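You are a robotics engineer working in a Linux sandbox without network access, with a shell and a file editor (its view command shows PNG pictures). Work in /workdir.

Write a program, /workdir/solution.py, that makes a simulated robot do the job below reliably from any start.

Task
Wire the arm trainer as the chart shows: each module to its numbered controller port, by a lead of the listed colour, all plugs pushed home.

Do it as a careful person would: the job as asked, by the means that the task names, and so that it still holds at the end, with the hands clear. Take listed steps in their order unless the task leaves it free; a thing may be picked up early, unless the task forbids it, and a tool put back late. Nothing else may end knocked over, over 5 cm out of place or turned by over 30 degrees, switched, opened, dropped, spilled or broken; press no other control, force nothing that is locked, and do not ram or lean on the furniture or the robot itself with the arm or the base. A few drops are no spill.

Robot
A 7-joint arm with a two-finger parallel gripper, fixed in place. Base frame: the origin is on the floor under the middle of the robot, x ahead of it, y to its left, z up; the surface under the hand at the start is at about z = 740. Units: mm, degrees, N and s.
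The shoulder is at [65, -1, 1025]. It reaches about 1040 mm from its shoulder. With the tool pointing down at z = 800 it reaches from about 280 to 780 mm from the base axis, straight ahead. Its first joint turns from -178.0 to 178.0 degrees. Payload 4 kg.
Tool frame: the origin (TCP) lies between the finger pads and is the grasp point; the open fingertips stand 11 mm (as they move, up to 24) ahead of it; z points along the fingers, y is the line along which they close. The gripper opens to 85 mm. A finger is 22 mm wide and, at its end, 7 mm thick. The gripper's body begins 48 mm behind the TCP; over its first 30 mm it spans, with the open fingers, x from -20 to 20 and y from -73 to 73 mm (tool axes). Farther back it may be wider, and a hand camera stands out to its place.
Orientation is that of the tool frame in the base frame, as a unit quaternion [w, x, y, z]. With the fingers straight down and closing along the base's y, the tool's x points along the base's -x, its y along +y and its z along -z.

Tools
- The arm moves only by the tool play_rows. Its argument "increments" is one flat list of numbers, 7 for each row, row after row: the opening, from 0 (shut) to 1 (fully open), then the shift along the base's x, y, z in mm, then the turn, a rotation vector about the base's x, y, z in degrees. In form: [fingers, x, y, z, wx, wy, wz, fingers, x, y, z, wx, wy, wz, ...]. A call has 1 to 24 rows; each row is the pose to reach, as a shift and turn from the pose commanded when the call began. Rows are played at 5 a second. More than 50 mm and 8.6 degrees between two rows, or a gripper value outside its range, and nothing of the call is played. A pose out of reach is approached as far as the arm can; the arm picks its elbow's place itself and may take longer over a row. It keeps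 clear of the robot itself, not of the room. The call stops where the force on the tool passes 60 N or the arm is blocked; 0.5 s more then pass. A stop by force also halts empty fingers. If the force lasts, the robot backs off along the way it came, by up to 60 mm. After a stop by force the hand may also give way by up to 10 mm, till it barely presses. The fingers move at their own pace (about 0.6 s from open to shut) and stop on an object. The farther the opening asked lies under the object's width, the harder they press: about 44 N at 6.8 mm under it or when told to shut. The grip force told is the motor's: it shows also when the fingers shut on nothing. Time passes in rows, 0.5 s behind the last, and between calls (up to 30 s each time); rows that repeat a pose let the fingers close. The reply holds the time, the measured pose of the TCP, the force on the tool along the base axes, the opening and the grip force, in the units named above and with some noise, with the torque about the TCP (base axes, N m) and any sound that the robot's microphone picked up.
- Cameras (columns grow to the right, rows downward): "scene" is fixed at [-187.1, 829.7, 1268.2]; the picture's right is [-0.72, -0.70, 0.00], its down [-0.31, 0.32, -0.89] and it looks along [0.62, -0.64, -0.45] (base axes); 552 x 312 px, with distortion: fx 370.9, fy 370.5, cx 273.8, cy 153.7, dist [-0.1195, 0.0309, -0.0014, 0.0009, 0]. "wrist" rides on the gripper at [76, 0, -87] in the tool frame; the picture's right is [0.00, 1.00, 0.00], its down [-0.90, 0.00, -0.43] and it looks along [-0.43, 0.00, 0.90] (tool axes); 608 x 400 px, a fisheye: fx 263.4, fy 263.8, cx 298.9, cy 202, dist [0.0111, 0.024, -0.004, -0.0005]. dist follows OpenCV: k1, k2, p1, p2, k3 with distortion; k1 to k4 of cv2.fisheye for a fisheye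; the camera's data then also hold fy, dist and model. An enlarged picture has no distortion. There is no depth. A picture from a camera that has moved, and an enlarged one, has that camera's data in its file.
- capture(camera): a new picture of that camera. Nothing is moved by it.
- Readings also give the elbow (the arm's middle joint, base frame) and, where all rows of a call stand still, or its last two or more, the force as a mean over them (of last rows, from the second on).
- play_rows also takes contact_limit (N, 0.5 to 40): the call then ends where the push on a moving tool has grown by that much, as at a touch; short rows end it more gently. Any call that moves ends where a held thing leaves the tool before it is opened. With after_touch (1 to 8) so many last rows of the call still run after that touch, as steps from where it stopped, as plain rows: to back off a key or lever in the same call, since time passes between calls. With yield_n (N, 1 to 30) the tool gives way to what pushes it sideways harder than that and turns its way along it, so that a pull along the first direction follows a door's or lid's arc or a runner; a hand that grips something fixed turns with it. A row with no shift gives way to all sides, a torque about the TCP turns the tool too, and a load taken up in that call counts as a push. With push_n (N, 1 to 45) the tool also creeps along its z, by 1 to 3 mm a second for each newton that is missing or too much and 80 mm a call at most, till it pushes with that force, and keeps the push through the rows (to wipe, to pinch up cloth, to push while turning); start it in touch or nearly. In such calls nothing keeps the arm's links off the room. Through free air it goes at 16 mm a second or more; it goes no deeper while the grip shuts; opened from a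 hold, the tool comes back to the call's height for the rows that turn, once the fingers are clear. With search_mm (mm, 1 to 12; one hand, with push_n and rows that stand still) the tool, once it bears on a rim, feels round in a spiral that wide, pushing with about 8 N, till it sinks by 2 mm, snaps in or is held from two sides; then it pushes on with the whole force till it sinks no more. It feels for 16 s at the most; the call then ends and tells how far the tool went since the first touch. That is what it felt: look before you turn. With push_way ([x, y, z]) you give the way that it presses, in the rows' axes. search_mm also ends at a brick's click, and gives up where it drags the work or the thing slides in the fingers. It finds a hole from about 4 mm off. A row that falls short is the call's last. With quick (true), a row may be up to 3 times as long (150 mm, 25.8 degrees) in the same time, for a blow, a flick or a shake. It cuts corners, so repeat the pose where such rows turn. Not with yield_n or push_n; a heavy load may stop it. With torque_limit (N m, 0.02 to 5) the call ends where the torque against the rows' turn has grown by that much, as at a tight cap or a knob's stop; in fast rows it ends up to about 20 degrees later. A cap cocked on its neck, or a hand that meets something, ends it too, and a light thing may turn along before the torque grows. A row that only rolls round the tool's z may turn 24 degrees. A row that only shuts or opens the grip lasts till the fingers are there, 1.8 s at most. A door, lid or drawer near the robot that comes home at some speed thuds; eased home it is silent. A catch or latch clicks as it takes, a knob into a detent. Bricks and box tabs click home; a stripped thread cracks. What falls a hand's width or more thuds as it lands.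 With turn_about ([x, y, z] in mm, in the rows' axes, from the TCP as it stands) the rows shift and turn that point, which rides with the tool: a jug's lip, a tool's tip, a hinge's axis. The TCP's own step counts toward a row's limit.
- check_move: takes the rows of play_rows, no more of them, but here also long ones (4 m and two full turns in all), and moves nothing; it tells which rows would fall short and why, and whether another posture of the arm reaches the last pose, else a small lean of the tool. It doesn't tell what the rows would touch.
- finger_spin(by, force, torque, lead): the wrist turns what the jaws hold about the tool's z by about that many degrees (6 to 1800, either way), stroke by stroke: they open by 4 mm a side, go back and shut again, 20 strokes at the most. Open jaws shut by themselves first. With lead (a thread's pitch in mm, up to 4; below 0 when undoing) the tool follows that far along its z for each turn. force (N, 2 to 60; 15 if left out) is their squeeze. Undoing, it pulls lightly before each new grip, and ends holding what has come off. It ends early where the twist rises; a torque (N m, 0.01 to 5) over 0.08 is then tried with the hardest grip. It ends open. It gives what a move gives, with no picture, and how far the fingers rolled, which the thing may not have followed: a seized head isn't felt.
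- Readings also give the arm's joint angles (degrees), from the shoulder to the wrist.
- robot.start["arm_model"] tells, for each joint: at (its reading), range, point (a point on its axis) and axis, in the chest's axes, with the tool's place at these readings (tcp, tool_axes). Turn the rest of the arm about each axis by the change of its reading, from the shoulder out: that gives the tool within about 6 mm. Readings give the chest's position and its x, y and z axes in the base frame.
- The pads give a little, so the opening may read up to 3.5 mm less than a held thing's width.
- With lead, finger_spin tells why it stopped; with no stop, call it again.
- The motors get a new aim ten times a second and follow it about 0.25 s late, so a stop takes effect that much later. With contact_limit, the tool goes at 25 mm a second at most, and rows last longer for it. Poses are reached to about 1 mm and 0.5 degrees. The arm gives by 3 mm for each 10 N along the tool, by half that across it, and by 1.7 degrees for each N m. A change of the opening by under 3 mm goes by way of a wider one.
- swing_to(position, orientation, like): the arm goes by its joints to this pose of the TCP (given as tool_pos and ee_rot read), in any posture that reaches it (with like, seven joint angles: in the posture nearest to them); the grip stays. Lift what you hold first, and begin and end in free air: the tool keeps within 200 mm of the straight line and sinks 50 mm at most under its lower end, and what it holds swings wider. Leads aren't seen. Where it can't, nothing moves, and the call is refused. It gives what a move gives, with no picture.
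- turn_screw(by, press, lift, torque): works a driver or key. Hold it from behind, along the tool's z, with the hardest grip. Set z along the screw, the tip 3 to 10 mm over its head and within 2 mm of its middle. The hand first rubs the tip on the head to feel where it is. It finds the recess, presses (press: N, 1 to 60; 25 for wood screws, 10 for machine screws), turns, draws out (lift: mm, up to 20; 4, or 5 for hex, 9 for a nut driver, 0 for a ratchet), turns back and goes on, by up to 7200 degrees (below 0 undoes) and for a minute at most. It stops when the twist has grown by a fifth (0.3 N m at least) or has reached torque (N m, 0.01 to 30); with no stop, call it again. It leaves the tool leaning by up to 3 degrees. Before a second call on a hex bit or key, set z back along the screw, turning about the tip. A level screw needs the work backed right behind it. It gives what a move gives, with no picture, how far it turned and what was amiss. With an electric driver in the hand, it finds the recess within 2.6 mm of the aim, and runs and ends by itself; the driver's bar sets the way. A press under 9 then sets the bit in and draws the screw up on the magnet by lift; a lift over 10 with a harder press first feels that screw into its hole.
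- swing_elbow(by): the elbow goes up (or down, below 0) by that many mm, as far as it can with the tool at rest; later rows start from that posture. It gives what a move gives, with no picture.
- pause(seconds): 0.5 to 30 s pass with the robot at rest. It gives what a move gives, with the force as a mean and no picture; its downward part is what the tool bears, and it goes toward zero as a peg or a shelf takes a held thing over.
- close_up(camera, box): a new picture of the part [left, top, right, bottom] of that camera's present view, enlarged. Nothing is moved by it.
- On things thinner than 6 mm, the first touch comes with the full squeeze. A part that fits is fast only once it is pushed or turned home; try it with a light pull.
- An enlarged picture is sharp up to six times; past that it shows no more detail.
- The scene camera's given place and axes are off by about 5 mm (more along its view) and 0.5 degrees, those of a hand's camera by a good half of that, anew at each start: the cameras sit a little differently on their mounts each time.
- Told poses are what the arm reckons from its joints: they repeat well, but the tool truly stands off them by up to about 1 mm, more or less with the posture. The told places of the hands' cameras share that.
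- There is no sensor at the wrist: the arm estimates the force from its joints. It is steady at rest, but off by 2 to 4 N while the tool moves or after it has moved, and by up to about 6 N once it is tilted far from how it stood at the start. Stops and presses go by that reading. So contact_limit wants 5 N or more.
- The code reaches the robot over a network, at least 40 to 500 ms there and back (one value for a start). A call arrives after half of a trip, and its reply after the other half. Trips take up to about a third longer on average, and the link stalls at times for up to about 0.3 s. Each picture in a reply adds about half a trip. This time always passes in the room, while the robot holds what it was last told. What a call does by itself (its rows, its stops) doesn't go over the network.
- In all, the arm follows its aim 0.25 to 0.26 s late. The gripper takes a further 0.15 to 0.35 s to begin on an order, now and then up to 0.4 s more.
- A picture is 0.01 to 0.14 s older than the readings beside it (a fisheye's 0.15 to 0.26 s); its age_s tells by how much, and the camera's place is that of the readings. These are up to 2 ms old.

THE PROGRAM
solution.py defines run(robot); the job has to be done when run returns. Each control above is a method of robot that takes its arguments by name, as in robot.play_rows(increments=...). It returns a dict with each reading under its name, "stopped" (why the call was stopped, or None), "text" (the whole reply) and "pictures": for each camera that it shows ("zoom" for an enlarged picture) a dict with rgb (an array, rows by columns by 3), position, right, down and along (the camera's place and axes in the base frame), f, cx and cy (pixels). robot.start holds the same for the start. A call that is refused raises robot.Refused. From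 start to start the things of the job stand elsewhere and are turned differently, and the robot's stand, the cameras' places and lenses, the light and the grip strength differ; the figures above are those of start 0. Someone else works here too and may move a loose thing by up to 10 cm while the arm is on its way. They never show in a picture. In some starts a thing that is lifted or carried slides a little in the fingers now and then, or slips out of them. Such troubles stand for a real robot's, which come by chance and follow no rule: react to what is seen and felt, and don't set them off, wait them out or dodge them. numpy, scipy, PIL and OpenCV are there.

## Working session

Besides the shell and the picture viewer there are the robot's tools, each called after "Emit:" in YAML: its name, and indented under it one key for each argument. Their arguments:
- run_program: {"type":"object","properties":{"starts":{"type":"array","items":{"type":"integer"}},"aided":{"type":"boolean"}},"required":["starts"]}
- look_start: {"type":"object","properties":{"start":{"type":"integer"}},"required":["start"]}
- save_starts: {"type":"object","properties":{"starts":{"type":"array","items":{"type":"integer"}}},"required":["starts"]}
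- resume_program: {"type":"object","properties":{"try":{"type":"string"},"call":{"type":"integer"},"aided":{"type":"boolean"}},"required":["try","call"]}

Start 0 reads:
t: 0.0
tool_pos: [114.7, 358.5, 1083.2]
ee_rot: [0.0, 0.0, 1.0, 0.0]
force: [0.0, 0.0, 0.0]
torque: [0.0, 0.0, 0.0]
opening: 85.2
finger_force: 0.2
joint angles: [81.0, 7.1, -0.2, 92.0, 0.0, 80.9, 98.9]
elbow: [72.9, 51.0, 1442.1]
chest position: [-0.2, -0.1, 1024.9]
chest axes: [[1.0, 0.0, 0.0], [0.0, 1.0, 0.0], [0.0, 0.0, 1.0]]
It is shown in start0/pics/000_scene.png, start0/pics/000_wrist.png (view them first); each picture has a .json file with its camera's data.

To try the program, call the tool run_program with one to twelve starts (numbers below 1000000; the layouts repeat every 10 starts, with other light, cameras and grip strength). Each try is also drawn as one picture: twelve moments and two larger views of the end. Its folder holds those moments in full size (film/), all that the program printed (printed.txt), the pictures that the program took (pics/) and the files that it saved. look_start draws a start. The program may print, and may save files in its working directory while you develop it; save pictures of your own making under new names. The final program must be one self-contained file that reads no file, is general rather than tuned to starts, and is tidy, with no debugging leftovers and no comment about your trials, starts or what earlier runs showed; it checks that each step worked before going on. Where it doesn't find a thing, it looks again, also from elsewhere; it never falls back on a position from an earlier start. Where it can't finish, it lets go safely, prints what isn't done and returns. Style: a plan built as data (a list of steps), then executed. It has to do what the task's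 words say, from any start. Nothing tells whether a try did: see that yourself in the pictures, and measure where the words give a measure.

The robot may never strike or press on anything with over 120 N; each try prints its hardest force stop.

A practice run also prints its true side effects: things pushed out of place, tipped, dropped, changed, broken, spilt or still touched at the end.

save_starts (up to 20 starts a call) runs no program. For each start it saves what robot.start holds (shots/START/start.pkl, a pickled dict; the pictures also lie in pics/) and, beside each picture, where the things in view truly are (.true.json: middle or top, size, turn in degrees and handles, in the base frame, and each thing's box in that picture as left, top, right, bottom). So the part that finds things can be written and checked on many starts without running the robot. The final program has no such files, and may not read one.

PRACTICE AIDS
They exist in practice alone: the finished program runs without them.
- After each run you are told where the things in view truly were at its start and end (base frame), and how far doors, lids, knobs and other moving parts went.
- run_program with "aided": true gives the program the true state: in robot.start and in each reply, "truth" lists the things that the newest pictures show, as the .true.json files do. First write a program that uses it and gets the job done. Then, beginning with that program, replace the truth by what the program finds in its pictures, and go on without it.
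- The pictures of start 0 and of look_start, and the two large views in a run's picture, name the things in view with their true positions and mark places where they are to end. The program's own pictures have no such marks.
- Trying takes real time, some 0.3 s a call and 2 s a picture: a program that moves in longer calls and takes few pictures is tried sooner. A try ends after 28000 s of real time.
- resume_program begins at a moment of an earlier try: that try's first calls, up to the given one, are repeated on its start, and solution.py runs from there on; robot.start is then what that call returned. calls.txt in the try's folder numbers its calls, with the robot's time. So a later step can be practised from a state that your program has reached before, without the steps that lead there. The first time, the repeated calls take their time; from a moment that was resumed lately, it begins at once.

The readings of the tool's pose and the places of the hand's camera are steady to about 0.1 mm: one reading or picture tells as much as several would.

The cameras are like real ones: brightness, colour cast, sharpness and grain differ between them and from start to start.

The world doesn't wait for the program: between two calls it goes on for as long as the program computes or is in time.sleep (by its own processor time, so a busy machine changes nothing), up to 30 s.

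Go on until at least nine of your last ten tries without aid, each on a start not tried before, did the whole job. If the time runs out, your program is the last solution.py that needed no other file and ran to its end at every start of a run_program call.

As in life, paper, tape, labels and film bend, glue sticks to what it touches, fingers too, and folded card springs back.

```bash
cd /workdir; ls -laR . | head -50; cat start0/pics/*.json; nproc; free -g; python -V; pip list 2>/dev/null
```

```text
.:
total 16
drwxr-xr-x  4 agent agent 4096 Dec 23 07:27 .
drwxr-xr-x 22 root  root  4096 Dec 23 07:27 ..
drwxr-xr-x  2 agent agent 4096 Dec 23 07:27 pics
drwxr-xr-x  3 agent agent 4096 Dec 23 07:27 start0

./pics:
total 8
drwxr-xr-x 2 agent agent 4096 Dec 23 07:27 .
drwxr-xr-x 4 agent agent 4096 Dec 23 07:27 ..

./start0:
total 12
drwxr-xr-x 3 agent agent 4096 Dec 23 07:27 .
drwxr-xr-x 4 agent agent 4096 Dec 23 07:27 ..
drwxr-xr-x 2 agent agent 4096 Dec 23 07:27 pics

./start0/pics:
total 616
drwxr-xr-x 2 agent agent   4096 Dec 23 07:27 .
drwxr-xr-x 3 agent agent   4096 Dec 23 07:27 ..
-rw-r--r-- 1 agent agent    277 Jan  1  1970 000_scene.json
-rw-r--r-- 1 agent agent 251993 Jan  1  1970 000_scene.png
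-rw-r--r-- 1 agent agent    267 Jan  1  1970 000_wrist.json
-rw-r--r-- 1 agent agent 359763 Jan  1  1970 000_wrist.png
{"position": [-187.1, 829.7, 1268.2], "right": [-0.7176, -0.6964, 0.0], "down": [-0.3122, 0.3218, -0.8939], "along": [0.6225, -0.6415, -0.4484], "f": 370.9, "cx": 273.8, "cy": 153.7, "fy": 370.5, "dist": [-0.1195, 0.0309, -0.0014, 0.0009, 0], "model": "radial", "age_s": 0.036}{"position": [37.6, 358.6, 1169.4], "right": [0.0003, 1.0, 0.0006], "down": [0.9024, -0.0005, 0.4309], "along": [0.4309, 0.0004, -0.9024], "f": 263.4, "cx": 298.9, "cy": 202.0, "fy": 263.8, "dist": [0.0111, 0.024, -0.004, -0.0005], "model": "fisheye", "age_s": 0.241}2
               total        used        free      shared  buff/cache   available
Mem:               3           0           3           0           0           3
Swap:              0           0           0
Python 3.13.15
```

View /workdir/start0/pics/000_scene.png

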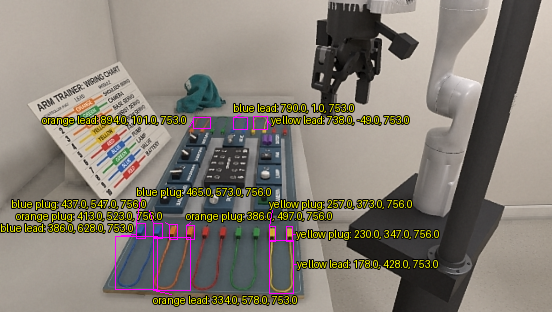

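View /workdir/start0/pics/000_wrist.png

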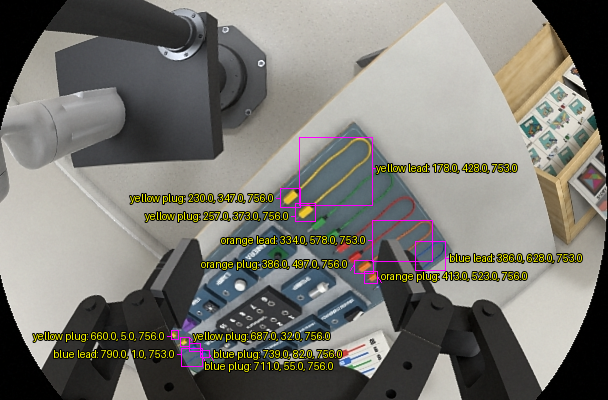

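Emit:
save_starts:
  starts: [0,1,2,3,4,5,6,7,8,9,10,11,12,13,14,15,16,17,18,19]

```text
shots/0: start.pkl, pics/000_scene.true.json, pics/000_wrist.true.json
shots/1: start.pkl, pics/000_scene.true.json, pics/000_wrist.true.json
shots/2: start.pkl, pics/000_scene.true.json, pics/000_wrist.true.json
shots/3: start.pkl, pics/000_scene.true.json, pics/000_wrist.true.json
shots/4: start.pkl, pics/000_scene.true.json, pics/000_wrist.true.json
shots/5: start.pkl, pics/000_scene.true.json, pics/000_wrist.true.json
shots/6: start.pkl, pics/000_scene.true.json, pics/000_wrist.true.json
shots/7: start.pkl, pics/000_scene.true.json, pics/000_wrist.true.json
shots/8: start.pkl, pics/000_scene.true.json, pics/000_wrist.true.json
shots/9: start.pkl, pics/000_scene.true.json, pics/000_wrist.true.json
shots/10: start.pkl, pics/000_scene.true.json, pics/000_wrist.true.json
shots/11: start.pkl, pics/000_scene.true.json, pics/000_wrist.true.json
shots/12: start.pkl, pics/000_scene.true.json, pics/000_wrist.true.json
shots/13: start.pkl, pics/000_scene.true.json, pics/000_wrist.true.json
shots/14: start.pkl, pics/000_scene.true.json, pics/000_wrist.true.json
shots/15: start.pkl, pics/000_scene.true.json, pics/000_wrist.true.json
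shots/16: start.pkl, pics/000_scene.true.json, pics/000_wrist.true.json
shots/17: start.pkl, pics/000_scene.true.json, pics/000_wrist.true.json
shots/18: start.pkl, pics/000_scene.true.json, pics/000_wrist.true.json
shots/19: start.pkl, pics/000_scene.true.json, pics/000_wrist.true.json
```

Emit:
look_start:
  start: 1

```text
t: 0.0
tool_pos: [-25.9, 375.4, 1055.5]
ee_rot: [0.0, 0.0, 1.0, 0.0]
force: [0.0, 0.0, 0.0]
torque: [0.0, 0.0, 0.0]
opening: 85.3
finger_force: 0.1
joint angles: [84.8, 12.2, -22.4, 92.0, 4.7, 76.7, 72.3]
elbow: [73.9, 86.1, 1437.1]
chest position: [-0.0, 0.1, 1024.9]
chest axes: [[1.0, 0.0, 0.0], [0.0, 1.0, 0.0], [0.0, 0.0, 1.0]]
pictures: runs/002_start1/pics/000_scene.png, runs/002_start1/pics/000_wrist.png
```

```bash
cd /workdir; ls . runs shots/0 shots/0/pics; cat shots/0/pics/000_scene.true.json; echo; cat shots/0/pics/000_wrist.true.json; python - <<'E'
import pickle
d=pickle.load(open('shots/0/start.pkl','rb'))
for k,v in d.items():
    if k!='pictures': print(k,':',v)
for k,v in d['pictures'].items():
    print(k,{a:(b if a!='rgb' else b.shape) for a,b in v.items()})
E
```

```text
.:
pics
runs
shots
start0

runs:
002_start1

shots/0:
pics
start.pkl

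shots/0/pics:
000_scene.json
000_scene.png
000_scene.true.json
000_wrist.json
000_wrist.png
000_wrist.true.json
{"time_s": 0.0, "things": [{"name": "orange lead", "centre": [334.0, 578.0, 753.0], "corners": [[281.0, 612.0, 752.0], [370.0, 513.0, 756.0], [398.0, 539.0, 756.0], [302.0, 632.0, 752.0]], "top_z": 756.0, "box": [153, 237, 190, 290]}, {"name": "orange plug", "centre": [386.0, 497.0, 756.0], "size": [12.0, 12.0, 48.0], "yaw": -40.0, "tilt": 90, "foot_top_z": [750.0, 762.0], "box": [186, 225, 194, 239]}, {"name": "orange plug", "centre": [413.0, 523.0, 756.0], "size": [12.0, 12.0, 48.0], "yaw": -50.0, "tilt": 90, "foot_top_z": [750.0, 762.0], "box": [169, 224, 177, 239]}, {"name": "orange lead", "centre": [894.0, 101.0, 753.0], "corners": [[922.0, 50.0, 752.0], [944.0, 71.0, 752.0], [858.0, 166.0, 756.0], [830.0, 139.0, 756.0]], "top_z": 756.0, "box": [193, 117, 210, 128]}, {"name": "yellow lead", "centre": [178.0, 428.0, 753.0], "corners": [[126.0, 462.0, 752.0], [215.0, 363.0, 756.0], [242.0, 389.0, 756.0], [147.0, 482.0, 752.0]], "top_z": 756.0, "box": [269, 240, 293, 293]}, {"name": "yellow plug", "centre": [230.0, 347.0, 756.0], "size": [12.0, 12.0, 48.0], "yaw": -40.0, "tilt": 90, "foot_top_z": [750.0, 762.0], "box": [286, 226, 292, 241]}, {"name": "yellow plug", "centre": [257.0, 373.0, 756.0], "size": [12.0, 12.0, 48.0], "yaw": -50.0, "tilt": 90, "foot_top_z": [750.0, 762.0], "box": [269, 226, 275, 241]}, {"name": "yellow lead", "centre": [738.0, -49.0, 753.0], "corners": [[767.0, -100.0, 752.0], [788.0, -79.0, 752.0], [702.0, 16.0, 756.0], [675.0, -11.0, 756.0]], "top_z": 756.0, "box": [253, 116, 267, 129]}, {"name": "yellow plug", "centre": [660.0, 5.0, 756.0], "size": [12.0, 12.0, 48.0], "yaw": -43.0, "tilt": 90, "foot_top_z": [750.0, 762.0]}, {"name":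 "yellow plug", "centre": [687.0, 32.0, 756.0], "size": [12.0, 12.0, 48.0], "yaw": -48.0, "tilt": 90, "foot_top_z": [750.0, 762.0]}, {"name": "blue lead", "centre": [386.0, 628.0, 753.0], "corners": [[333.0, 662.0, 752.0], [422.0, 563.0, 756.0], [450.0, 589.0, 756.0], [354.0, 680.0, 752.0]], "top_z": 756.0, "box": [115, 236, 157, 289]}, {"name": "blue plug", "centre": [437.0, 547.0, 756.0], "size": [12.0, 12.0, 48.0], "yaw": -39.0, "tilt": 90, "foot_top_z": [750.0, 762.0], "box": [153, 223, 162, 238]}, {"name": "blue plug", "centre": [465.0, 573.0, 756.0], "size": [12.0, 12.0, 48.0], "yaw": -48.0, "tilt": 90, "foot_top_z": [750.0, 762.0], "box": [136, 223, 145, 238]}, {"name": "blue lead", "centre": [790.0, 1.0, 753.0], "corners": [[818.0, -49.0, 752.0], [841.0, -33.0, 752.0], [754.0, 66.0, 756.0], [727.0, 39.0, 756.0]], "top_z": 756.0, "box": [233, 117, 247, 129]}, {"name": "blue plug", "centre": [711.0, 55.0, 756.0], "size": [12.0, 12.0, 48.0], "yaw": -41.0, "tilt": 90, "foot_top_z": [750.0, 762.0]}, {"name": "blue plug", "centre": [739.0, 82.0, 756.0], "size": [12.0, 12.0, 48.0], "yaw": -46.0, "tilt": 90, "foot_top_z": [750.0, 762.0]}]}
{"time_s": 0.0, "things": [{"name": "orange lead", "centre": [334.0, 578.0, 753.0], "corners": [[281.0, 612.0, 752.0], [370.0, 513.0, 756.0], [398.0, 539.0, 756.0], [302.0, 632.0, 752.0]], "top_z": 756.0, "box": [372, 220, 432, 261]}, {"name": "orange plug", "centre": [386.0, 497.0, 756.0], "size": [12.0, 12.0, 48.0], "yaw": -40.0, "tilt": 90, "foot_top_z": [750.0, 762.0], "box": [354, 260, 373, 273]}, {"name": "orange plug", "centre": [413.0, 523.0, 756.0], "size": [12.0, 12.0, 48.0], "yaw": -50.0, "tilt": 90, "foot_top_z": [750.0, 762.0], "box": [364, 271, 377, 283]}, {"name": "orange lead", "centre": [894.0, 101.0, 753.0], "corners":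 [[922.0, 50.0, 752.0], [944.0, 71.0, 752.0], [858.0, 166.0, 756.0], [830.0, 139.0, 756.0]], "top_z": 756.0}, {"name": "yellow lead", "centre": [178.0, 428.0, 753.0], "corners": [[126.0, 462.0, 752.0], [215.0, 363.0, 756.0], [242.0, 389.0, 756.0], [147.0, 482.0, 752.0]], "top_z": 756.0, "box": [299, 137, 372, 205]}, {"name": "yellow plug", "centre": [230.0, 347.0, 756.0], "size": [12.0, 12.0, 48.0], "yaw": -40.0, "tilt": 90, "foot_top_z": [750.0, 762.0], "box": [280, 188, 300, 207]}, {"name": "yellow plug", "centre": [257.0, 373.0, 756.0], "size": [12.0, 12.0, 48.0], "yaw": -50.0, "tilt": 90, "foot_top_z": [750.0, 762.0], "box": [295, 203, 315, 221]}, {"name": "yellow lead", "centre": [738.0, -49.0, 753.0], "corners": [[767.0, -100.0, 752.0], [788.0, -79.0, 752.0], [702.0, 16.0, 756.0], [675.0, -11.0, 756.0]], "top_z": 756.0}, {"name": "yellow plug", "centre": [660.0, 5.0, 756.0], "size": [12.0, 12.0, 48.0], "yaw": -43.0, "tilt": 90, "foot_top_z": [750.0, 762.0], "box": [171, 330, 178, 339]}, {"name": "yellow plug", "centre": [687.0, 32.0, 756.0], "size": [12.0, 12.0, 48.0], "yaw": -48.0, "tilt": 90, "foot_top_z": [750.0, 762.0], "box": [180, 337, 189, 346]}, {"name": "blue lead", "centre": [386.0, 628.0, 753.0], "corners": [[333.0, 662.0, 752.0], [422.0, 563.0, 756.0], [450.0, 589.0, 756.0], [354.0, 680.0, 752.0]], "top_z": 756.0, "box": [415, 241, 445, 270]}, {"name": "blue plug", "centre": [437.0, 547.0, 756.0], "size": [12.0, 12.0, 48.0], "yaw": -39.0, "tilt": 90, "foot_top_z": [750.0, 762.0]}, {"name": "blue plug", "centre": [465.0, 573.0, 756.0], "size": [12.0, 12.0, 48.0], "yaw": -48.0, "tilt": 90, "foot_top_z": [750.0, 762.0]}, {"name": "blue lead", "centre": [790.0, 1.0, 753.0], "corners": [[818.0, -49.0, 752.0], [841.0, -33.0, 752.0], [754.0, 66.0, 756.0], [727.0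, 39.0, 756.0]], "top_z": 756.0, "box": [181, 348, 202, 366]}, {"name": "blue plug", "centre": [711.0, 55.0, 756.0], "size": [12.0, 12.0, 48.0], "yaw": -41.0, "tilt": 90, "foot_top_z": [750.0, 762.0], "box": [189, 343, 200, 351]}, {"name": "blue plug", "centre": [739.0, 82.0, 756.0], "size": [12.0, 12.0, 48.0], "yaw": -46.0, "tilt": 90, "foot_top_z": [750.0, 762.0], "box": [200, 350, 209, 357]}]}stopped : None
text : t: 0.0
tool_pos: [114.7, 358.5, 1083.2]
ee_rot: [0.0, 0.0, 1.0, 0.0]
force: [0.0, 0.0, 0.0]
torque: [0.0, 0.0, 0.0]
opening: 85.2
finger_force: 0.2
joint angles: [81.0, 7.1, -0.2, 92.0, 0.0, 80.9, 98.9]
elbow: [72.9, 51.0, 1442.1]
chest position: [-0.2, -0.1, 1024.9]
chest axes: [[1.0, 0.0, 0.0], [0.0, 1.0, 0.0], [0.0, 0.0, 1.0]]
t : 0.0
tool_pos : [114.7, 358.5, 1083.2]
ee_rot : [0.0, 0.0, 1.0, 0.0]
force : [0.0, 0.0, 0.0]
torque : [0.0, 0.0, 0.0]
opening : 85.2
finger_force : 0.2
joint angles : [81.0, 7.1, -0.2, 92.0, 0.0, 80.9, 98.9]
elbow : [72.9, 51.0, 1442.1]
chest position : [-0.2, -0.1, 1024.9]
chest axes : [[1.0, 0.0, 0.0], [0.0, 1.0, 0.0], [0.0, 0.0, 1.0]]
arm_model : {'at': [80.96, 7.12, -0.16, 91.96, -0.03, 80.89, 98.86], 'range': [[-175.0, 175.0], [-126.0, 126.0], [-175.0, 175.0], [2.0, 145.0], [-175.0, 175.0], [-117.0, 117.0], [-175.0, 175.0]], 'point': [[60.0, 0.0, -128.4], [65.3, -0.8, 0.0], [75.7, 23.9, 208.8], [73.5, 50.6, 417.5], [99.0, 254.9, 384.6], [115.0, 358.3, 367.9], [114.7, 358.5, 200.5]], 'axis': [[0.0, 0.0, 1.0], [-0.9876, 0.1572, 0.0], [-0.0195, -0.1223, -0.9923], [-0.988, 0.1545, 0.0003], [-0.1525, -0.9756, 0.1578], [-0.988, 0.1546, 0.0008], [0.0007, -0.0007, 1.0]], 'slides': [False, False, False, False, False, False, False], 'tcp': [114.6, 358.6, 58.4], 'tool_axes': [[-1.0, 0.0006, 0.0007], [0.0006, 1.0, 0.0007], [-0.0007, 0.0007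, -1.0]]}
scene {'position': array([-187.1,  829.7, 1268.2]), 'right': array([-0.7176, -0.6964,  0.    ]), 'down': array([-0.3122,  0.3218, -0.8939]), 'along': array([ 0.6225, -0.6415, -0.4484]), 'f': 370.9, 'cx': 273.8, 'cy': 153.7, 'fy': 370.5, 'dist': array([-0.1195,  0.0309, -0.0014,  0.0009,  0.    ]), 'model': 'radial', 'age_s': 0.036, 'rgb': (312, 552, 3)}
wrist {'position': array([  37.6,  358.6, 1169.4]), 'right': array([3.e-04, 1.e+00, 6.e-04]), 'down': array([ 9.024e-01, -5.000e-04,  4.309e-01]), 'along': array([ 4.309e-01,  4.000e-04, -9.024e-01]), 'f': 263.4, 'cx': 298.9, 'cy': 202.0, 'fy': 263.8, 'dist': array([ 0.0111,  0.024 , -0.004 , -0.0005]), 'model': 'fisheye', 'age_s': 0.241, 'rgb': (400, 608, 3)}
```

View /workdir/runs/002_start1/pics/000_scene.png

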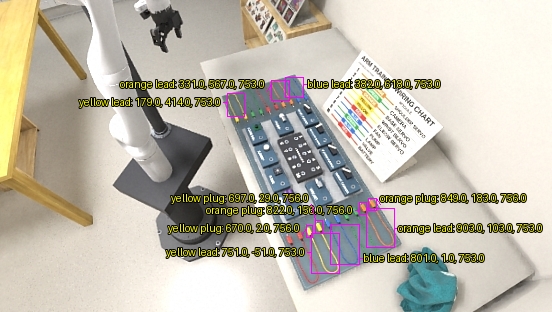

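```bash
cd /workdir; mkdir -p v; python - <<'E'
import pickle, numpy as np, cv2
ims=[];w=[]
for s in range(20):
    d=pickle.load(open(f'shots/{s}/start.pkl','rb'))
    ims.append(d['pictures']['scene']['rgb']); w.append(d['pictures']['wrist']['rgb'])
    print(s,d['tool_pos'],d['ee_rot'],d['joint angles'],d['pictures']['scene']['position'],ims[-1].shape,d['pictures']['scene']['f'],w[-1].shape,d['pictures']['wrist']['f'],d['pictures']['wrist']['position'], d['arm_model']['point'][1])
def sheet(ims,n,name,H,W):
    ims=[cv2.resize(i,(W,H)) for i in ims]
    while len(ims)%n: ims.append(np.zeros_like(ims[0]))
    cv2.imwrite(name,np.vstack([np.hstack(ims[i:i+n]) for i in range(0,len(ims),n)])[...,::-1])
sheet(ims[:12],3,'v/scenes.png',312,552)
sheet(w[:12],3,'v/wrists.png',400,608)
E
```

```text
0 [114.7, 358.5, 1083.2] [0.0, 0.0, 1.0, 0.0] [81.0, 7.1, -0.2, 92.0, 0.0, 80.9, 98.9] [-187.1  829.7 1268.2] (312, 552, 3) 370.9 (400, 608, 3) 263.4 [  37.6  358.6 1169.4] [65.3, -0.8, 0.0]
1 [-25.9, 375.4, 1055.5] [0.0, 0.0, 1.0, 0.0] [84.8, 12.2, -22.4, 92.0, 4.7, 76.7, 72.3] [ 675.7 -280.6 1700.4] (312, 552, 3) 278.5 (400, 608, 3) 263.4 [-101.9  375.3 1141.5] [65.4, -0.5, 0.0]
2 [424.9, 139.0, 1070.6] [-0.001, -0.001, 1.0, 0.0] [-21.6, 19.7, -58.8, 88.0, 16.9, 81.9, 141.9] [ 493.9 -657.  1389.7] (312, 552, 3) 379.1 (400, 608, 3) 263.4 [ 347.8  139.  1156.8] [58.0, -5.0, 0.0]
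3 [488.9, 118.9, 1021.4] [0.001, 0.0, 1.0, 0.0] [-15.4, 26.9, -47.4, 85.5, 20.0, 76.4, 146.3] [-129.3  629.9 1443.2] (312, 552, 3) 361.3 (400, 608, 3) 263.4 [ 412.9  118.9 1107.5] [58.6, -5.2, 0.0]
4 [188.0, 419.5, 1041.2] [0.0, 0.0, 1.0, 0.0] [72.5, 18.4, -0.5, 85.1, 0.2, 76.5, 107.0] [ 455.7 -721.4 1301.7] (312, 552, 3) 376.0 (400, 608, 3) 263.4 [ 111.6  418.7 1127.1] [65.1, -1.6, 0.0]
5 [297.4, 350.9, 1097.2] [0.001, -0.001, 1.0, 0.001] [59.9, 15.0, 5.6, 79.5, -1.5, 85.5, 125.8] [ 551.8 -537.3 1548.3] (312, 552, 3) 308.2 (400, 608, 3) 263.4 [ 220.9  351.3 1183.4] [64.6, -2.7, 0.0]
6 [102.8, 361.8, 1077.9] [0.0, 0.0, 1.0, 0.0] [82.6, 7.5, -0.5, 92.5, 0.1, 79.9, 96.9] [-376.2  417.1 1089.1] (312, 552, 3) 388.6 (400, 608, 3) 263.4 [  26.4  361.7 1164. ] [65.3, -0.7, 0.0]
7 [271.2, 415.8, 1033.4] [0.0, 0.0, 1.0, 0.0] [61.1, 22.4, -2.8, 80.7, 1.1, 76.9, 116.1] [-351.1  342.3 1102. ] (312, 552, 3) 388.6 (400, 608, 3) 263.4 [ 195.5  415.4 1119.4] [64.7, -2.6, 0.0]
8 [278.5, 365.4, 1094.0] [0.001, 0.001, 1.0, 0.0] [60.2, 15.5, 1.7, 79.4, -0.4, 85.2, 121.4] [-329.4  489.8 1177.9] (312, 552, 3) 363.2 (400, 608, 3) 263.4 [ 202.5  366.1 1180.2] [64.7, -2.7, 0.0]
9 [356.8, 241.1, 1088.0] [0.0, 0.0, 1.0, 0.0] [25.6, 10.5, -16.4, 87.6, 3.0, 82.4, 137.9] [-331.3  428.5 1388.5] (312, 552, 3) 388.6 (400, 608, 3) 263.4 [ 280.8  241.3 1173.8] [62.3, -4.8, 0.0]
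10 [7.4, 420.2, 1099.0] [0.0, 0.001, 1.0, 0.0] [96.3, 15.2, -0.8, 78.9, 0.2, 85.9, 82.8] [ 335.2 -605.9 1296.7] (312, 552, 3) 388.6 (400, 608, 3) 263.4 [ -68.1  420.7 1185.1] [65.3, 0.6, 0.0]
11 [-86.6, 451.6, 1027.9] [0.0, 0.0, 1.0, 0.0] [93.6, 25.5, -22.4, 79.1, 9.7, 77.3, 63.8] [ 484.1 -638.8 1319.7] (312, 552, 3) 369.1 (400, 608, 3) 263.4 [-162.6  452.  1114. ] [65.4, 0.3, 0.0]
12 [187.1, 419.8, 1006.2] [0.0, 0.0, 1.0, 0.0] [73.1, 19.8, 0.2, 89.7, 0.0, 70.5, 107.1] [ 574.8 -649.3 1395.9] (312, 552, 3) 350.0 (400, 608, 3) 263.4 [ 110.8  419.3 1092.3] [65.1, -1.6, 0.0]
13 [294.8, 353.2, 1036.8] [0.0, 0.0, 1.0, 0.0] [55.4, 16.6, -1.0, 88.4, 0.3, 74.9, 123.5] [ 310.6 -714.4 1219.2] (312, 552, 3) 388.6 (400, 608, 3) 263.4 [ 218.7  352.4 1122.7] [64.4, -3.1, 0.0]
14 [182.6, 328.9, 1097.1] [0.0, 0.001, 1.0, -0.001] [69.2, 5.3, -0.1, 91.5, 0.0, 83.3, 110.6] [ 368.3 -748.1 1295.9] (312, 552, 3) 388.6 (400, 608, 3) 263.4 [ 106.8  328.5 1183.2] [65.0, -1.9, 0.0]
15 [244.6, 389.9, 1099.6] [0.002, -0.001, 1.0, -0.001] [66.4, 16.2, 2.5, 77.4, -0.5, 86.5, 116.1] [-394.3  300.3 1125.2] (312, 552, 3) 388.6 (400, 608, 3) 263.4 [ 167.6  389.9 1185.8] [64.9, -2.2, 0.0]
16 [88.8, 451.3, 995.1] [0.0, 0.0, 1.0, 0.0] [83.8, 22.1, -3.4, 88.5, 1.4, 69.4, 92.5] [ 767.2 -323.4 1717.4] (312, 552, 3) 274.8 (400, 608, 3) 263.4 [  12.9  451.1 1081. ] [65.3, -0.6, 0.0]
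17 [440.3, 133.2, 1073.5] [0.0, 0.0, 1.0, 0.0] [-24.2, 23.9, -64.6, 85.4, 21.5, 84.3, 139.4] [-276.4  451.4 1169.5] (312, 552, 3) 368.8 (400, 608, 3) 263.4 [ 363.5  133.5 1159.7] [57.8, -4.9, 0.0]
18 [340.1, 309.6, 1020.7] [0.0, 0.0, 1.0, 0.0] [45.7, 16.5, -2.6, 91.7, 0.8, 71.8, 131.5] [-253.1  472.4 1369.9] (312, 552, 3) 343.9 (400, 608, 3) 263.4 [ 263.7  309.2 1106.8] [63.8, -3.8, 0.0]
19 [302.6, 346.3, 1063.3] [0.0, 0.0, 1.0, 0.0] [53.8, 15.7, -1.4, 84.7, 0.4, 79.6, 124.8] [ 408.8 -708.7 1100.4] (312, 552, 3) 388.6 (400, 608, 3) 263.4 [ 226.1  346.6 1149.3] [64.3, -3.2, 0.0]
```

View /workdir/v/scenes.png

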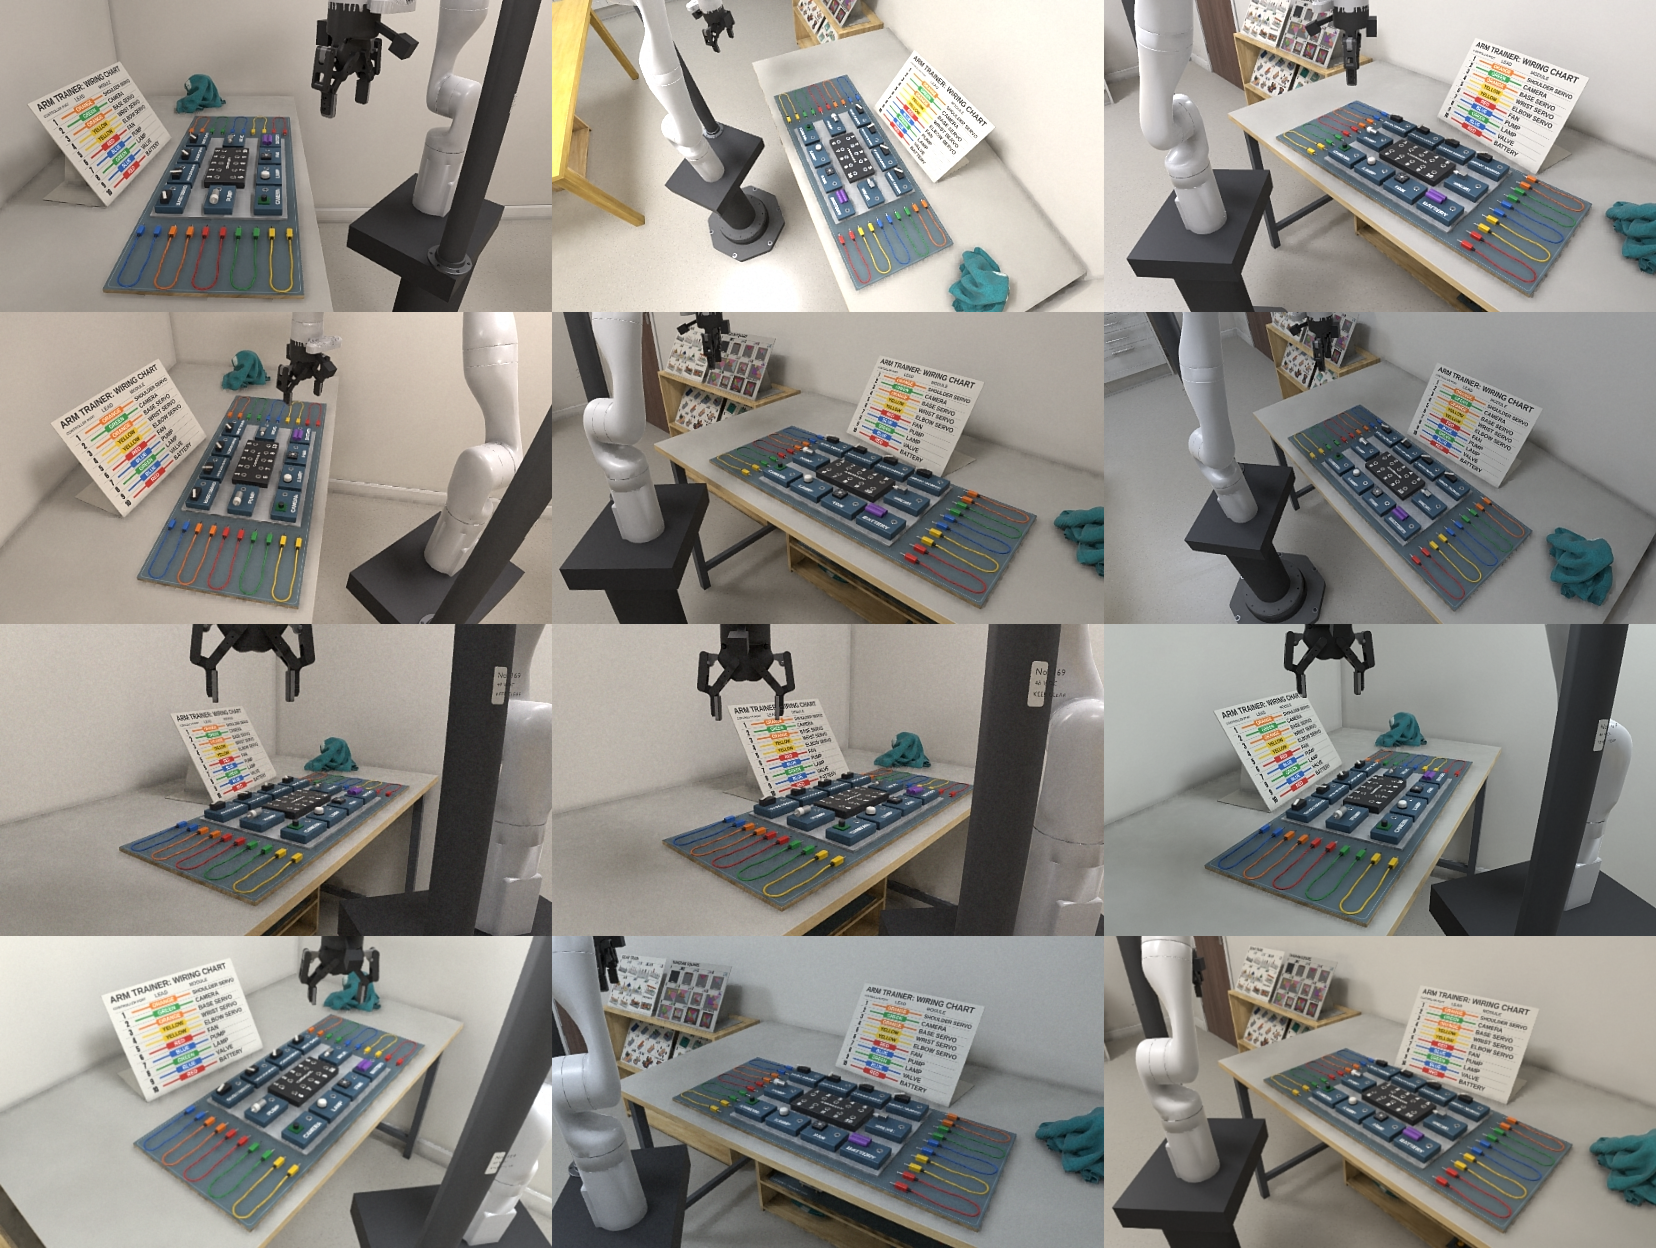

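View /workdir/v/wrists.png

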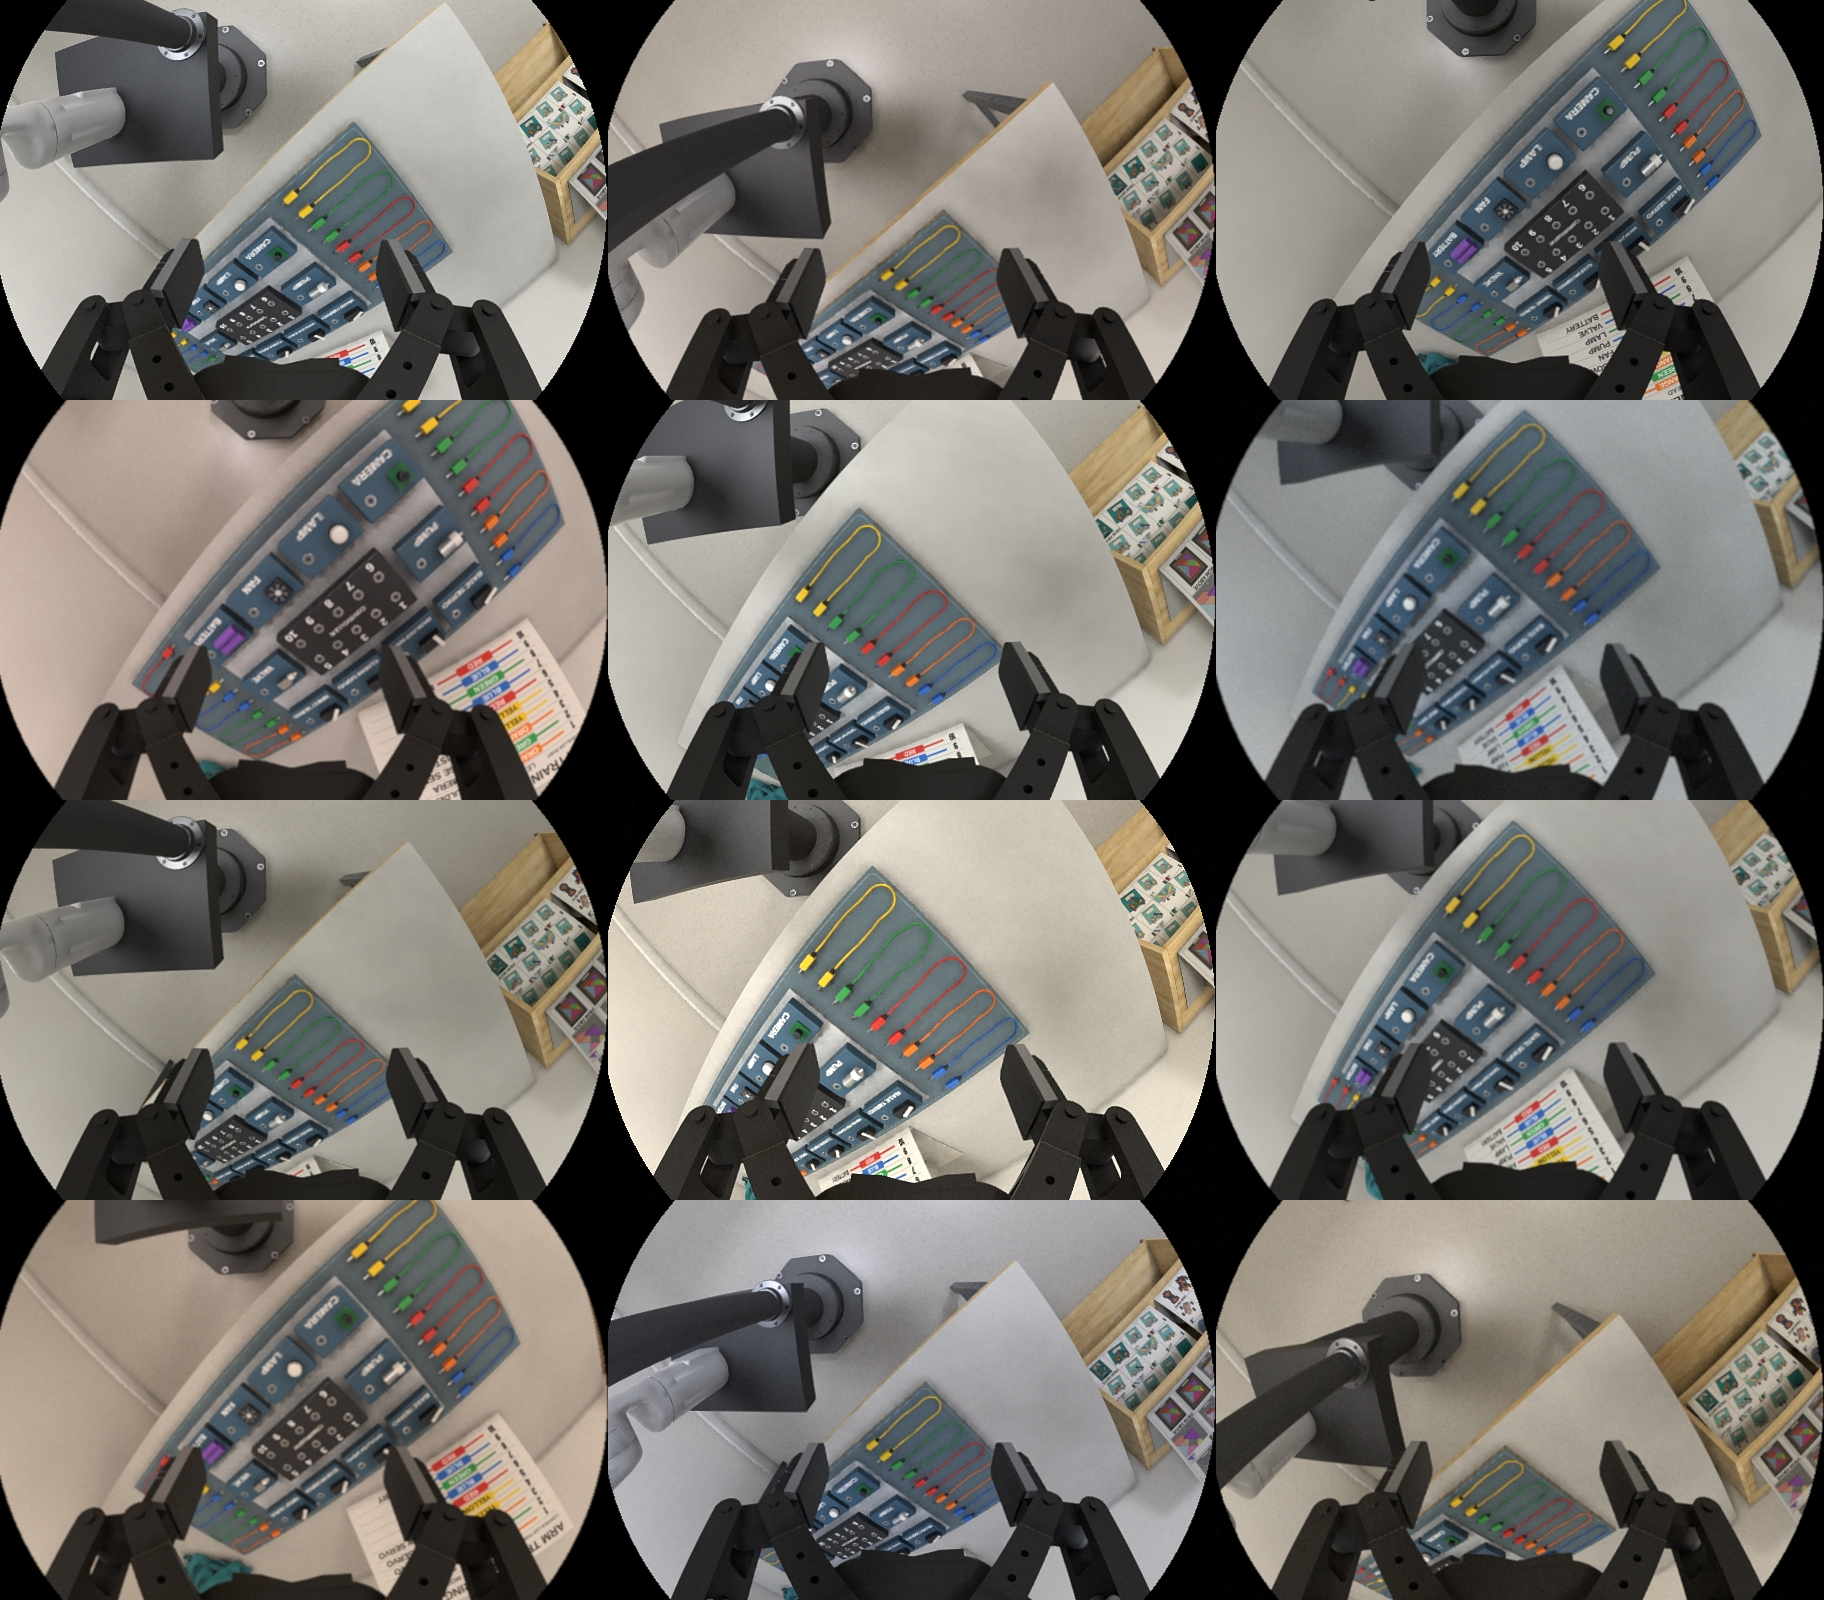

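```bash
cd /workdir; python - <<'E'
import json, numpy as np
for s in range(20):
    th={}
    for c in ('scene','wrist'):
        for t in json.load(open(f'shots/{s}/pics/000_{c}.true.json'))['things']:
            th[(t['name'],tuple(t['centre']))]=t
    print(s,sorted(set(k[0] for k in th)))
    print('   ',[(k[0][:3],int(k[1][0]),int(k[1][1]),int(k[1][2]),int(t['yaw'])) for k,t in sorted(th.items()) if 'plug' in k[0]])
E
python -c "
import PIL, cv2, scipy, numpy; print(PIL.__version__, cv2.__version__, scipy.__version__, numpy.__version__)
from PIL import features, ImageFont; print(features.check('freetype2')); print(ImageFont.load_default(20).getname())"; fc-list | head; find / -name "*.ttf" 2>/dev/null | head
```

```text
0 ['blue lead', 'blue plug', 'orange lead', 'orange plug', 'yellow lead', 'yellow plug']
    [('blu', 437, 547, 756, -39), ('blu', 465, 573, 756, -48), ('blu', 711, 55, 756, -41), ('blu', 739, 82, 756, -46), ('ora', 386, 497, 756, -40), ('ora', 413, 523, 756, -50), ('yel', 230, 347, 756, -40), ('yel', 257, 373, 756, -50), ('yel', 660, 5, 756, -43), ('yel', 687, 32, 756, -48)]
1 ['blue lead', 'blue plug', 'orange lead', 'orange plug', 'yellow lead', 'yellow plug']
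    [('blu', 436, 538, 756, -38), ('blu', 462, 565, 756, -47), ('ora', 385, 487, 756, -39), ('ora', 412, 514, 756, -48), ('ora', 822, 156, 756, -41), ('ora', 849, 183, 756, -47), ('yel', 233, 334, 756, -39), ('yel', 260, 361, 756, -48), ('yel', 670, 2, 756, -41), ('yel', 697, 29, 756, -47)]
2 ['blue lead', 'blue plug', 'orange lead', 'orange plug', 'yellow lead', 'yellow plug']
    [('blu', 473, 501, 756, -36), ('blu', 498, 529, 756, -45), ('ora', 424, 448, 756, -37), ('ora', 449, 476, 756, -46), ('ora', 872, 132, 756, -39), ('ora', 898, 160, 756, -45), ('yel', 277, 290, 756, -37), ('yel', 303, 318, 756, -46), ('yel', 726, -27, 756, -39), ('yel', 751, 1, 756, -45)]
3 ['blue lead', 'blue plug', 'orange lead', 'orange plug', 'yellow lead', 'yellow plug']
    [('blu', 494, 472, 756, -37), ('blu', 520, 499, 756, -46), ('blu', 780, -13, 756, -40), ('ora', 443, 421, 756, -39), ('ora', 470, 448, 756, -48), ('ora', 881, 90, 756, -41), ('ora', 908, 117, 756, -46), ('yel', 291, 267, 756, -39), ('yel', 318, 294, 756, -48), ('yel', 756, -37, 756, -46)]
4 ['blue lead', 'blue plug', 'orange lead', 'orange plug', 'yellow lead', 'yellow plug']
    [('blu', 481, 447, 756, -38), ('blu', 508, 474, 756, -47), ('ora', 430, 396, 756, -39), ('ora', 457, 423, 756, -48), ('ora', 866, 63, 756, -41), ('ora', 893, 90, 756, -47), ('yel', 278, 243, 756, -39), ('yel', 304, 270, 756, -48), ('yel', 714, -90, 756, -41), ('yel', 741, -63, 756, -47)]
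5 ['blue lead', 'blue plug', 'orange lead', 'orange plug', 'yellow lead', 'yellow plug']
    [('blu', 434, 470, 756, -38), ('blu', 461, 497, 756, -47), ('ora', 383, 419, 756, -39), ('ora', 410, 446, 756, -48), ('ora', 820, 87, 756, -41), ('ora', 847, 114, 756, -47), ('yel', 231, 266, 756, -39), ('yel', 258, 293, 756, -48), ('yel', 668, -66, 756, -41), ('yel', 695, -39, 756, -47)]
6 ['blue lead', 'blue plug', 'green lead', 'green plug', 'orange lead', 'orange plug', 'yellow lead', 'yellow plug']
    [('blu', 509, 458, 756, -37), ('blu', 536, 485, 756, -46), ('blu', 796, -26, 756, -40), ('gre', 358, 304, 756, -49), ('ora', 458, 407, 756, -39), ('ora', 485, 434, 756, -48), ('ora', 897, 76, 756, -41), ('yel', 307, 253, 756, -39), ('yel', 334, 280, 756, -48)]
7 ['blue lead', 'blue plug', 'green lead', 'green plug', 'orange lead', 'orange plug', 'yellow lead', 'yellow plug']
    [('blu', 508, 471, 756, -37), ('blu', 534, 498, 756, -46), ('blu', 795, -13, 756, -40), ('gre', 356, 316, 756, -49), ('ora', 457, 419, 756, -38), ('ora', 484, 446, 756, -48), ('ora', 923, 117, 756, -46), ('yel', 306, 265, 756, -38), ('yel', 333, 292, 756, -48)]
8 ['blue lead', 'blue plug', 'orange lead', 'orange plug', 'yellow lead', 'yellow plug']
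    [('blu', 432, 474, 756, -36), ('blu', 458, 502, 756, -45), ('ora', 382, 422, 756, -37), ('ora', 408, 449, 756, -47), ('ora', 828, 101, 756, -40), ('ora', 854, 129, 756, -45), ('yel', 234, 264, 756, -37), ('yel', 260, 292, 756, -47), ('yel', 680, -56, 756, -40), ('yel', 706, -28, 756, -45)]
9 ['blue lead', 'blue plug', 'orange lead', 'orange plug', 'yellow lead', 'yellow plug']
    [('blu', 427, 540, 756, -37), ('blu', 453, 567, 756, -46), ('ora', 377, 488, 756, -38), ('ora', 403, 515, 756, -47), ('ora', 818, 162, 756, -41), ('ora', 844, 189, 756, -46), ('yel', 227, 333, 756, -38), ('yel', 253, 360, 756, -47), ('yel', 668, 6, 756, -41), ('yel', 694, 34, 756, -46)]
10 ['blue lead', 'blue plug', 'orange lead', 'orange plug', 'yellow lead', 'yellow plug']
    [('blu', 437, 547, 756, -39), ('blu', 465, 573, 756, -48), ('ora', 386, 497, 756, -40), ('ora', 413, 523, 756, -50), ('ora', 815, 155, 756, -43), ('ora', 842, 182, 756, -48), ('yel', 230, 347, 756, -40), ('yel', 257, 373, 756, -50), ('yel', 660, 5, 756, -43), ('yel', 687, 32, 756, -48)]
11 ['blue lead', 'blue plug', 'orange lead', 'orange plug', 'yellow lead', 'yellow plug']
    [('blu', 436, 538, 756, -38), ('blu', 462, 565, 756, -47), ('ora', 385, 487, 756, -39), ('ora', 412, 514, 756, -48), ('ora', 822, 156, 756, -41), ('ora', 849, 183, 756, -47), ('yel', 233, 334, 756, -39), ('yel', 260, 361, 756, -48), ('yel', 670, 2, 756, -41), ('yel', 697, 29, 756, -47)]
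12 ['blue lead', 'blue plug', 'orange lead', 'orange plug', 'yellow lead', 'yellow plug']
    [('blu', 473, 501, 756, -36), ('blu', 498, 529, 756, -45), ('ora', 424, 448, 756, -37), ('ora', 449, 476, 756, -46), ('ora', 872, 132, 756, -39), ('ora', 898, 160, 756, -45), ('yel', 277, 290, 756, -37), ('yel', 303, 318, 756, -46), ('yel', 726, -27, 756, -39), ('yel', 751, 1, 756, -45)]
13 ['blue lead', 'blue plug', 'orange lead', 'orange plug', 'yellow lead', 'yellow plug']
    [('blu', 494, 472, 756, -37), ('blu', 520, 499, 756, -46), ('ora', 443, 421, 756, -39), ('ora', 470, 448, 756, -48), ('ora', 881, 90, 756, -41), ('ora', 908, 117, 756, -46), ('yel', 291, 267, 756, -39), ('yel', 318, 294, 756, -48), ('yel', 729, -64, 756, -41), ('yel', 756, -37, 756, -46)]
14 ['blue lead', 'blue plug', 'orange lead', 'orange plug', 'yellow lead', 'yellow plug']
    [('blu', 481, 447, 756, -38), ('blu', 508, 474, 756, -47), ('ora', 430, 396, 756, -39), ('ora', 457, 423, 756, -48), ('ora', 866, 63, 756, -41), ('ora', 893, 90, 756, -47), ('yel', 278, 243, 756, -39), ('yel', 304, 270, 756, -48), ('yel', 714, -90, 756, -41), ('yel', 741, -63, 756, -47)]
15 ['blue lead', 'blue plug', 'green lead', 'orange lead', 'orange plug', 'yellow lead', 'yellow plug']
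    [('blu', 434, 470, 756, -38), ('blu', 461, 497, 756, -47), ('blu', 719, -15, 756, -40), ('ora', 383, 419, 756, -39), ('ora', 410, 446, 756, -48), ('ora', 820, 87, 756, -41), ('ora', 847, 114, 756, -47), ('yel', 231, 266, 756, -39), ('yel', 258, 293, 756, -48), ('yel', 668, -66, 756, -41)]
16 ['blue lead', 'blue plug', 'orange lead', 'orange plug', 'yellow lead', 'yellow plug']
    [('blu', 509, 458, 756, -37), ('blu', 536, 485, 756, -46), ('blu', 796, -26, 756, -40), ('blu', 822, 1, 756, -45), ('ora', 458, 407, 756, -39), ('ora', 485, 434, 756, -48), ('ora', 897, 76, 756, -41), ('ora', 923, 104, 756, -46), ('yel', 745, -78, 756, -41), ('yel', 772, -50, 756, -46)]
17 ['blue lead', 'blue plug', 'orange lead', 'orange plug', 'yellow lead', 'yellow plug']
    [('blu', 508, 471, 756, -37), ('blu', 534, 498, 756, -46), ('blu', 795, -13, 756, -40), ('ora', 457, 419, 756, -38), ('ora', 484, 446, 756, -48), ('ora', 896, 90, 756, -41), ('ora', 923, 117, 756, -46), ('yel', 306, 265, 756, -38), ('yel', 333, 292, 756, -48), ('yel', 771, -37, 756, -46)]
18 ['blue lead', 'blue plug', 'orange lead', 'orange plug', 'yellow lead', 'yellow plug']
    [('blu', 432, 474, 756, -36), ('blu', 458, 502, 756, -45), ('blu', 729, -4, 756, -39), ('ora', 382, 422, 756, -37), ('ora', 408, 449, 756, -47), ('ora', 828, 101, 756, -40), ('ora', 854, 129, 756, -45), ('yel', 234, 264, 756, -37), ('yel', 260, 292, 756, -47), ('yel', 706, -28, 756, -45)]
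19 ['blue lead', 'blue plug', 'orange lead', 'orange plug', 'yellow lead', 'yellow plug']
    [('blu', 427, 540, 756, -37), ('blu', 453, 567, 756, -46), ('ora', 377, 488, 756, -38), ('ora', 403, 515, 756, -47), ('ora', 818, 162, 756, -41), ('ora', 844, 189, 756, -46), ('yel', 227, 333, 756, -38), ('yel', 253, 360, 756, -47), ('yel', 668, 6, 756, -41), ('yel', 694, 34, 756, -46)]
12.3.0 4.12.0 1.16.1 2.3.5
True
('Aileron', 'Regular')
```

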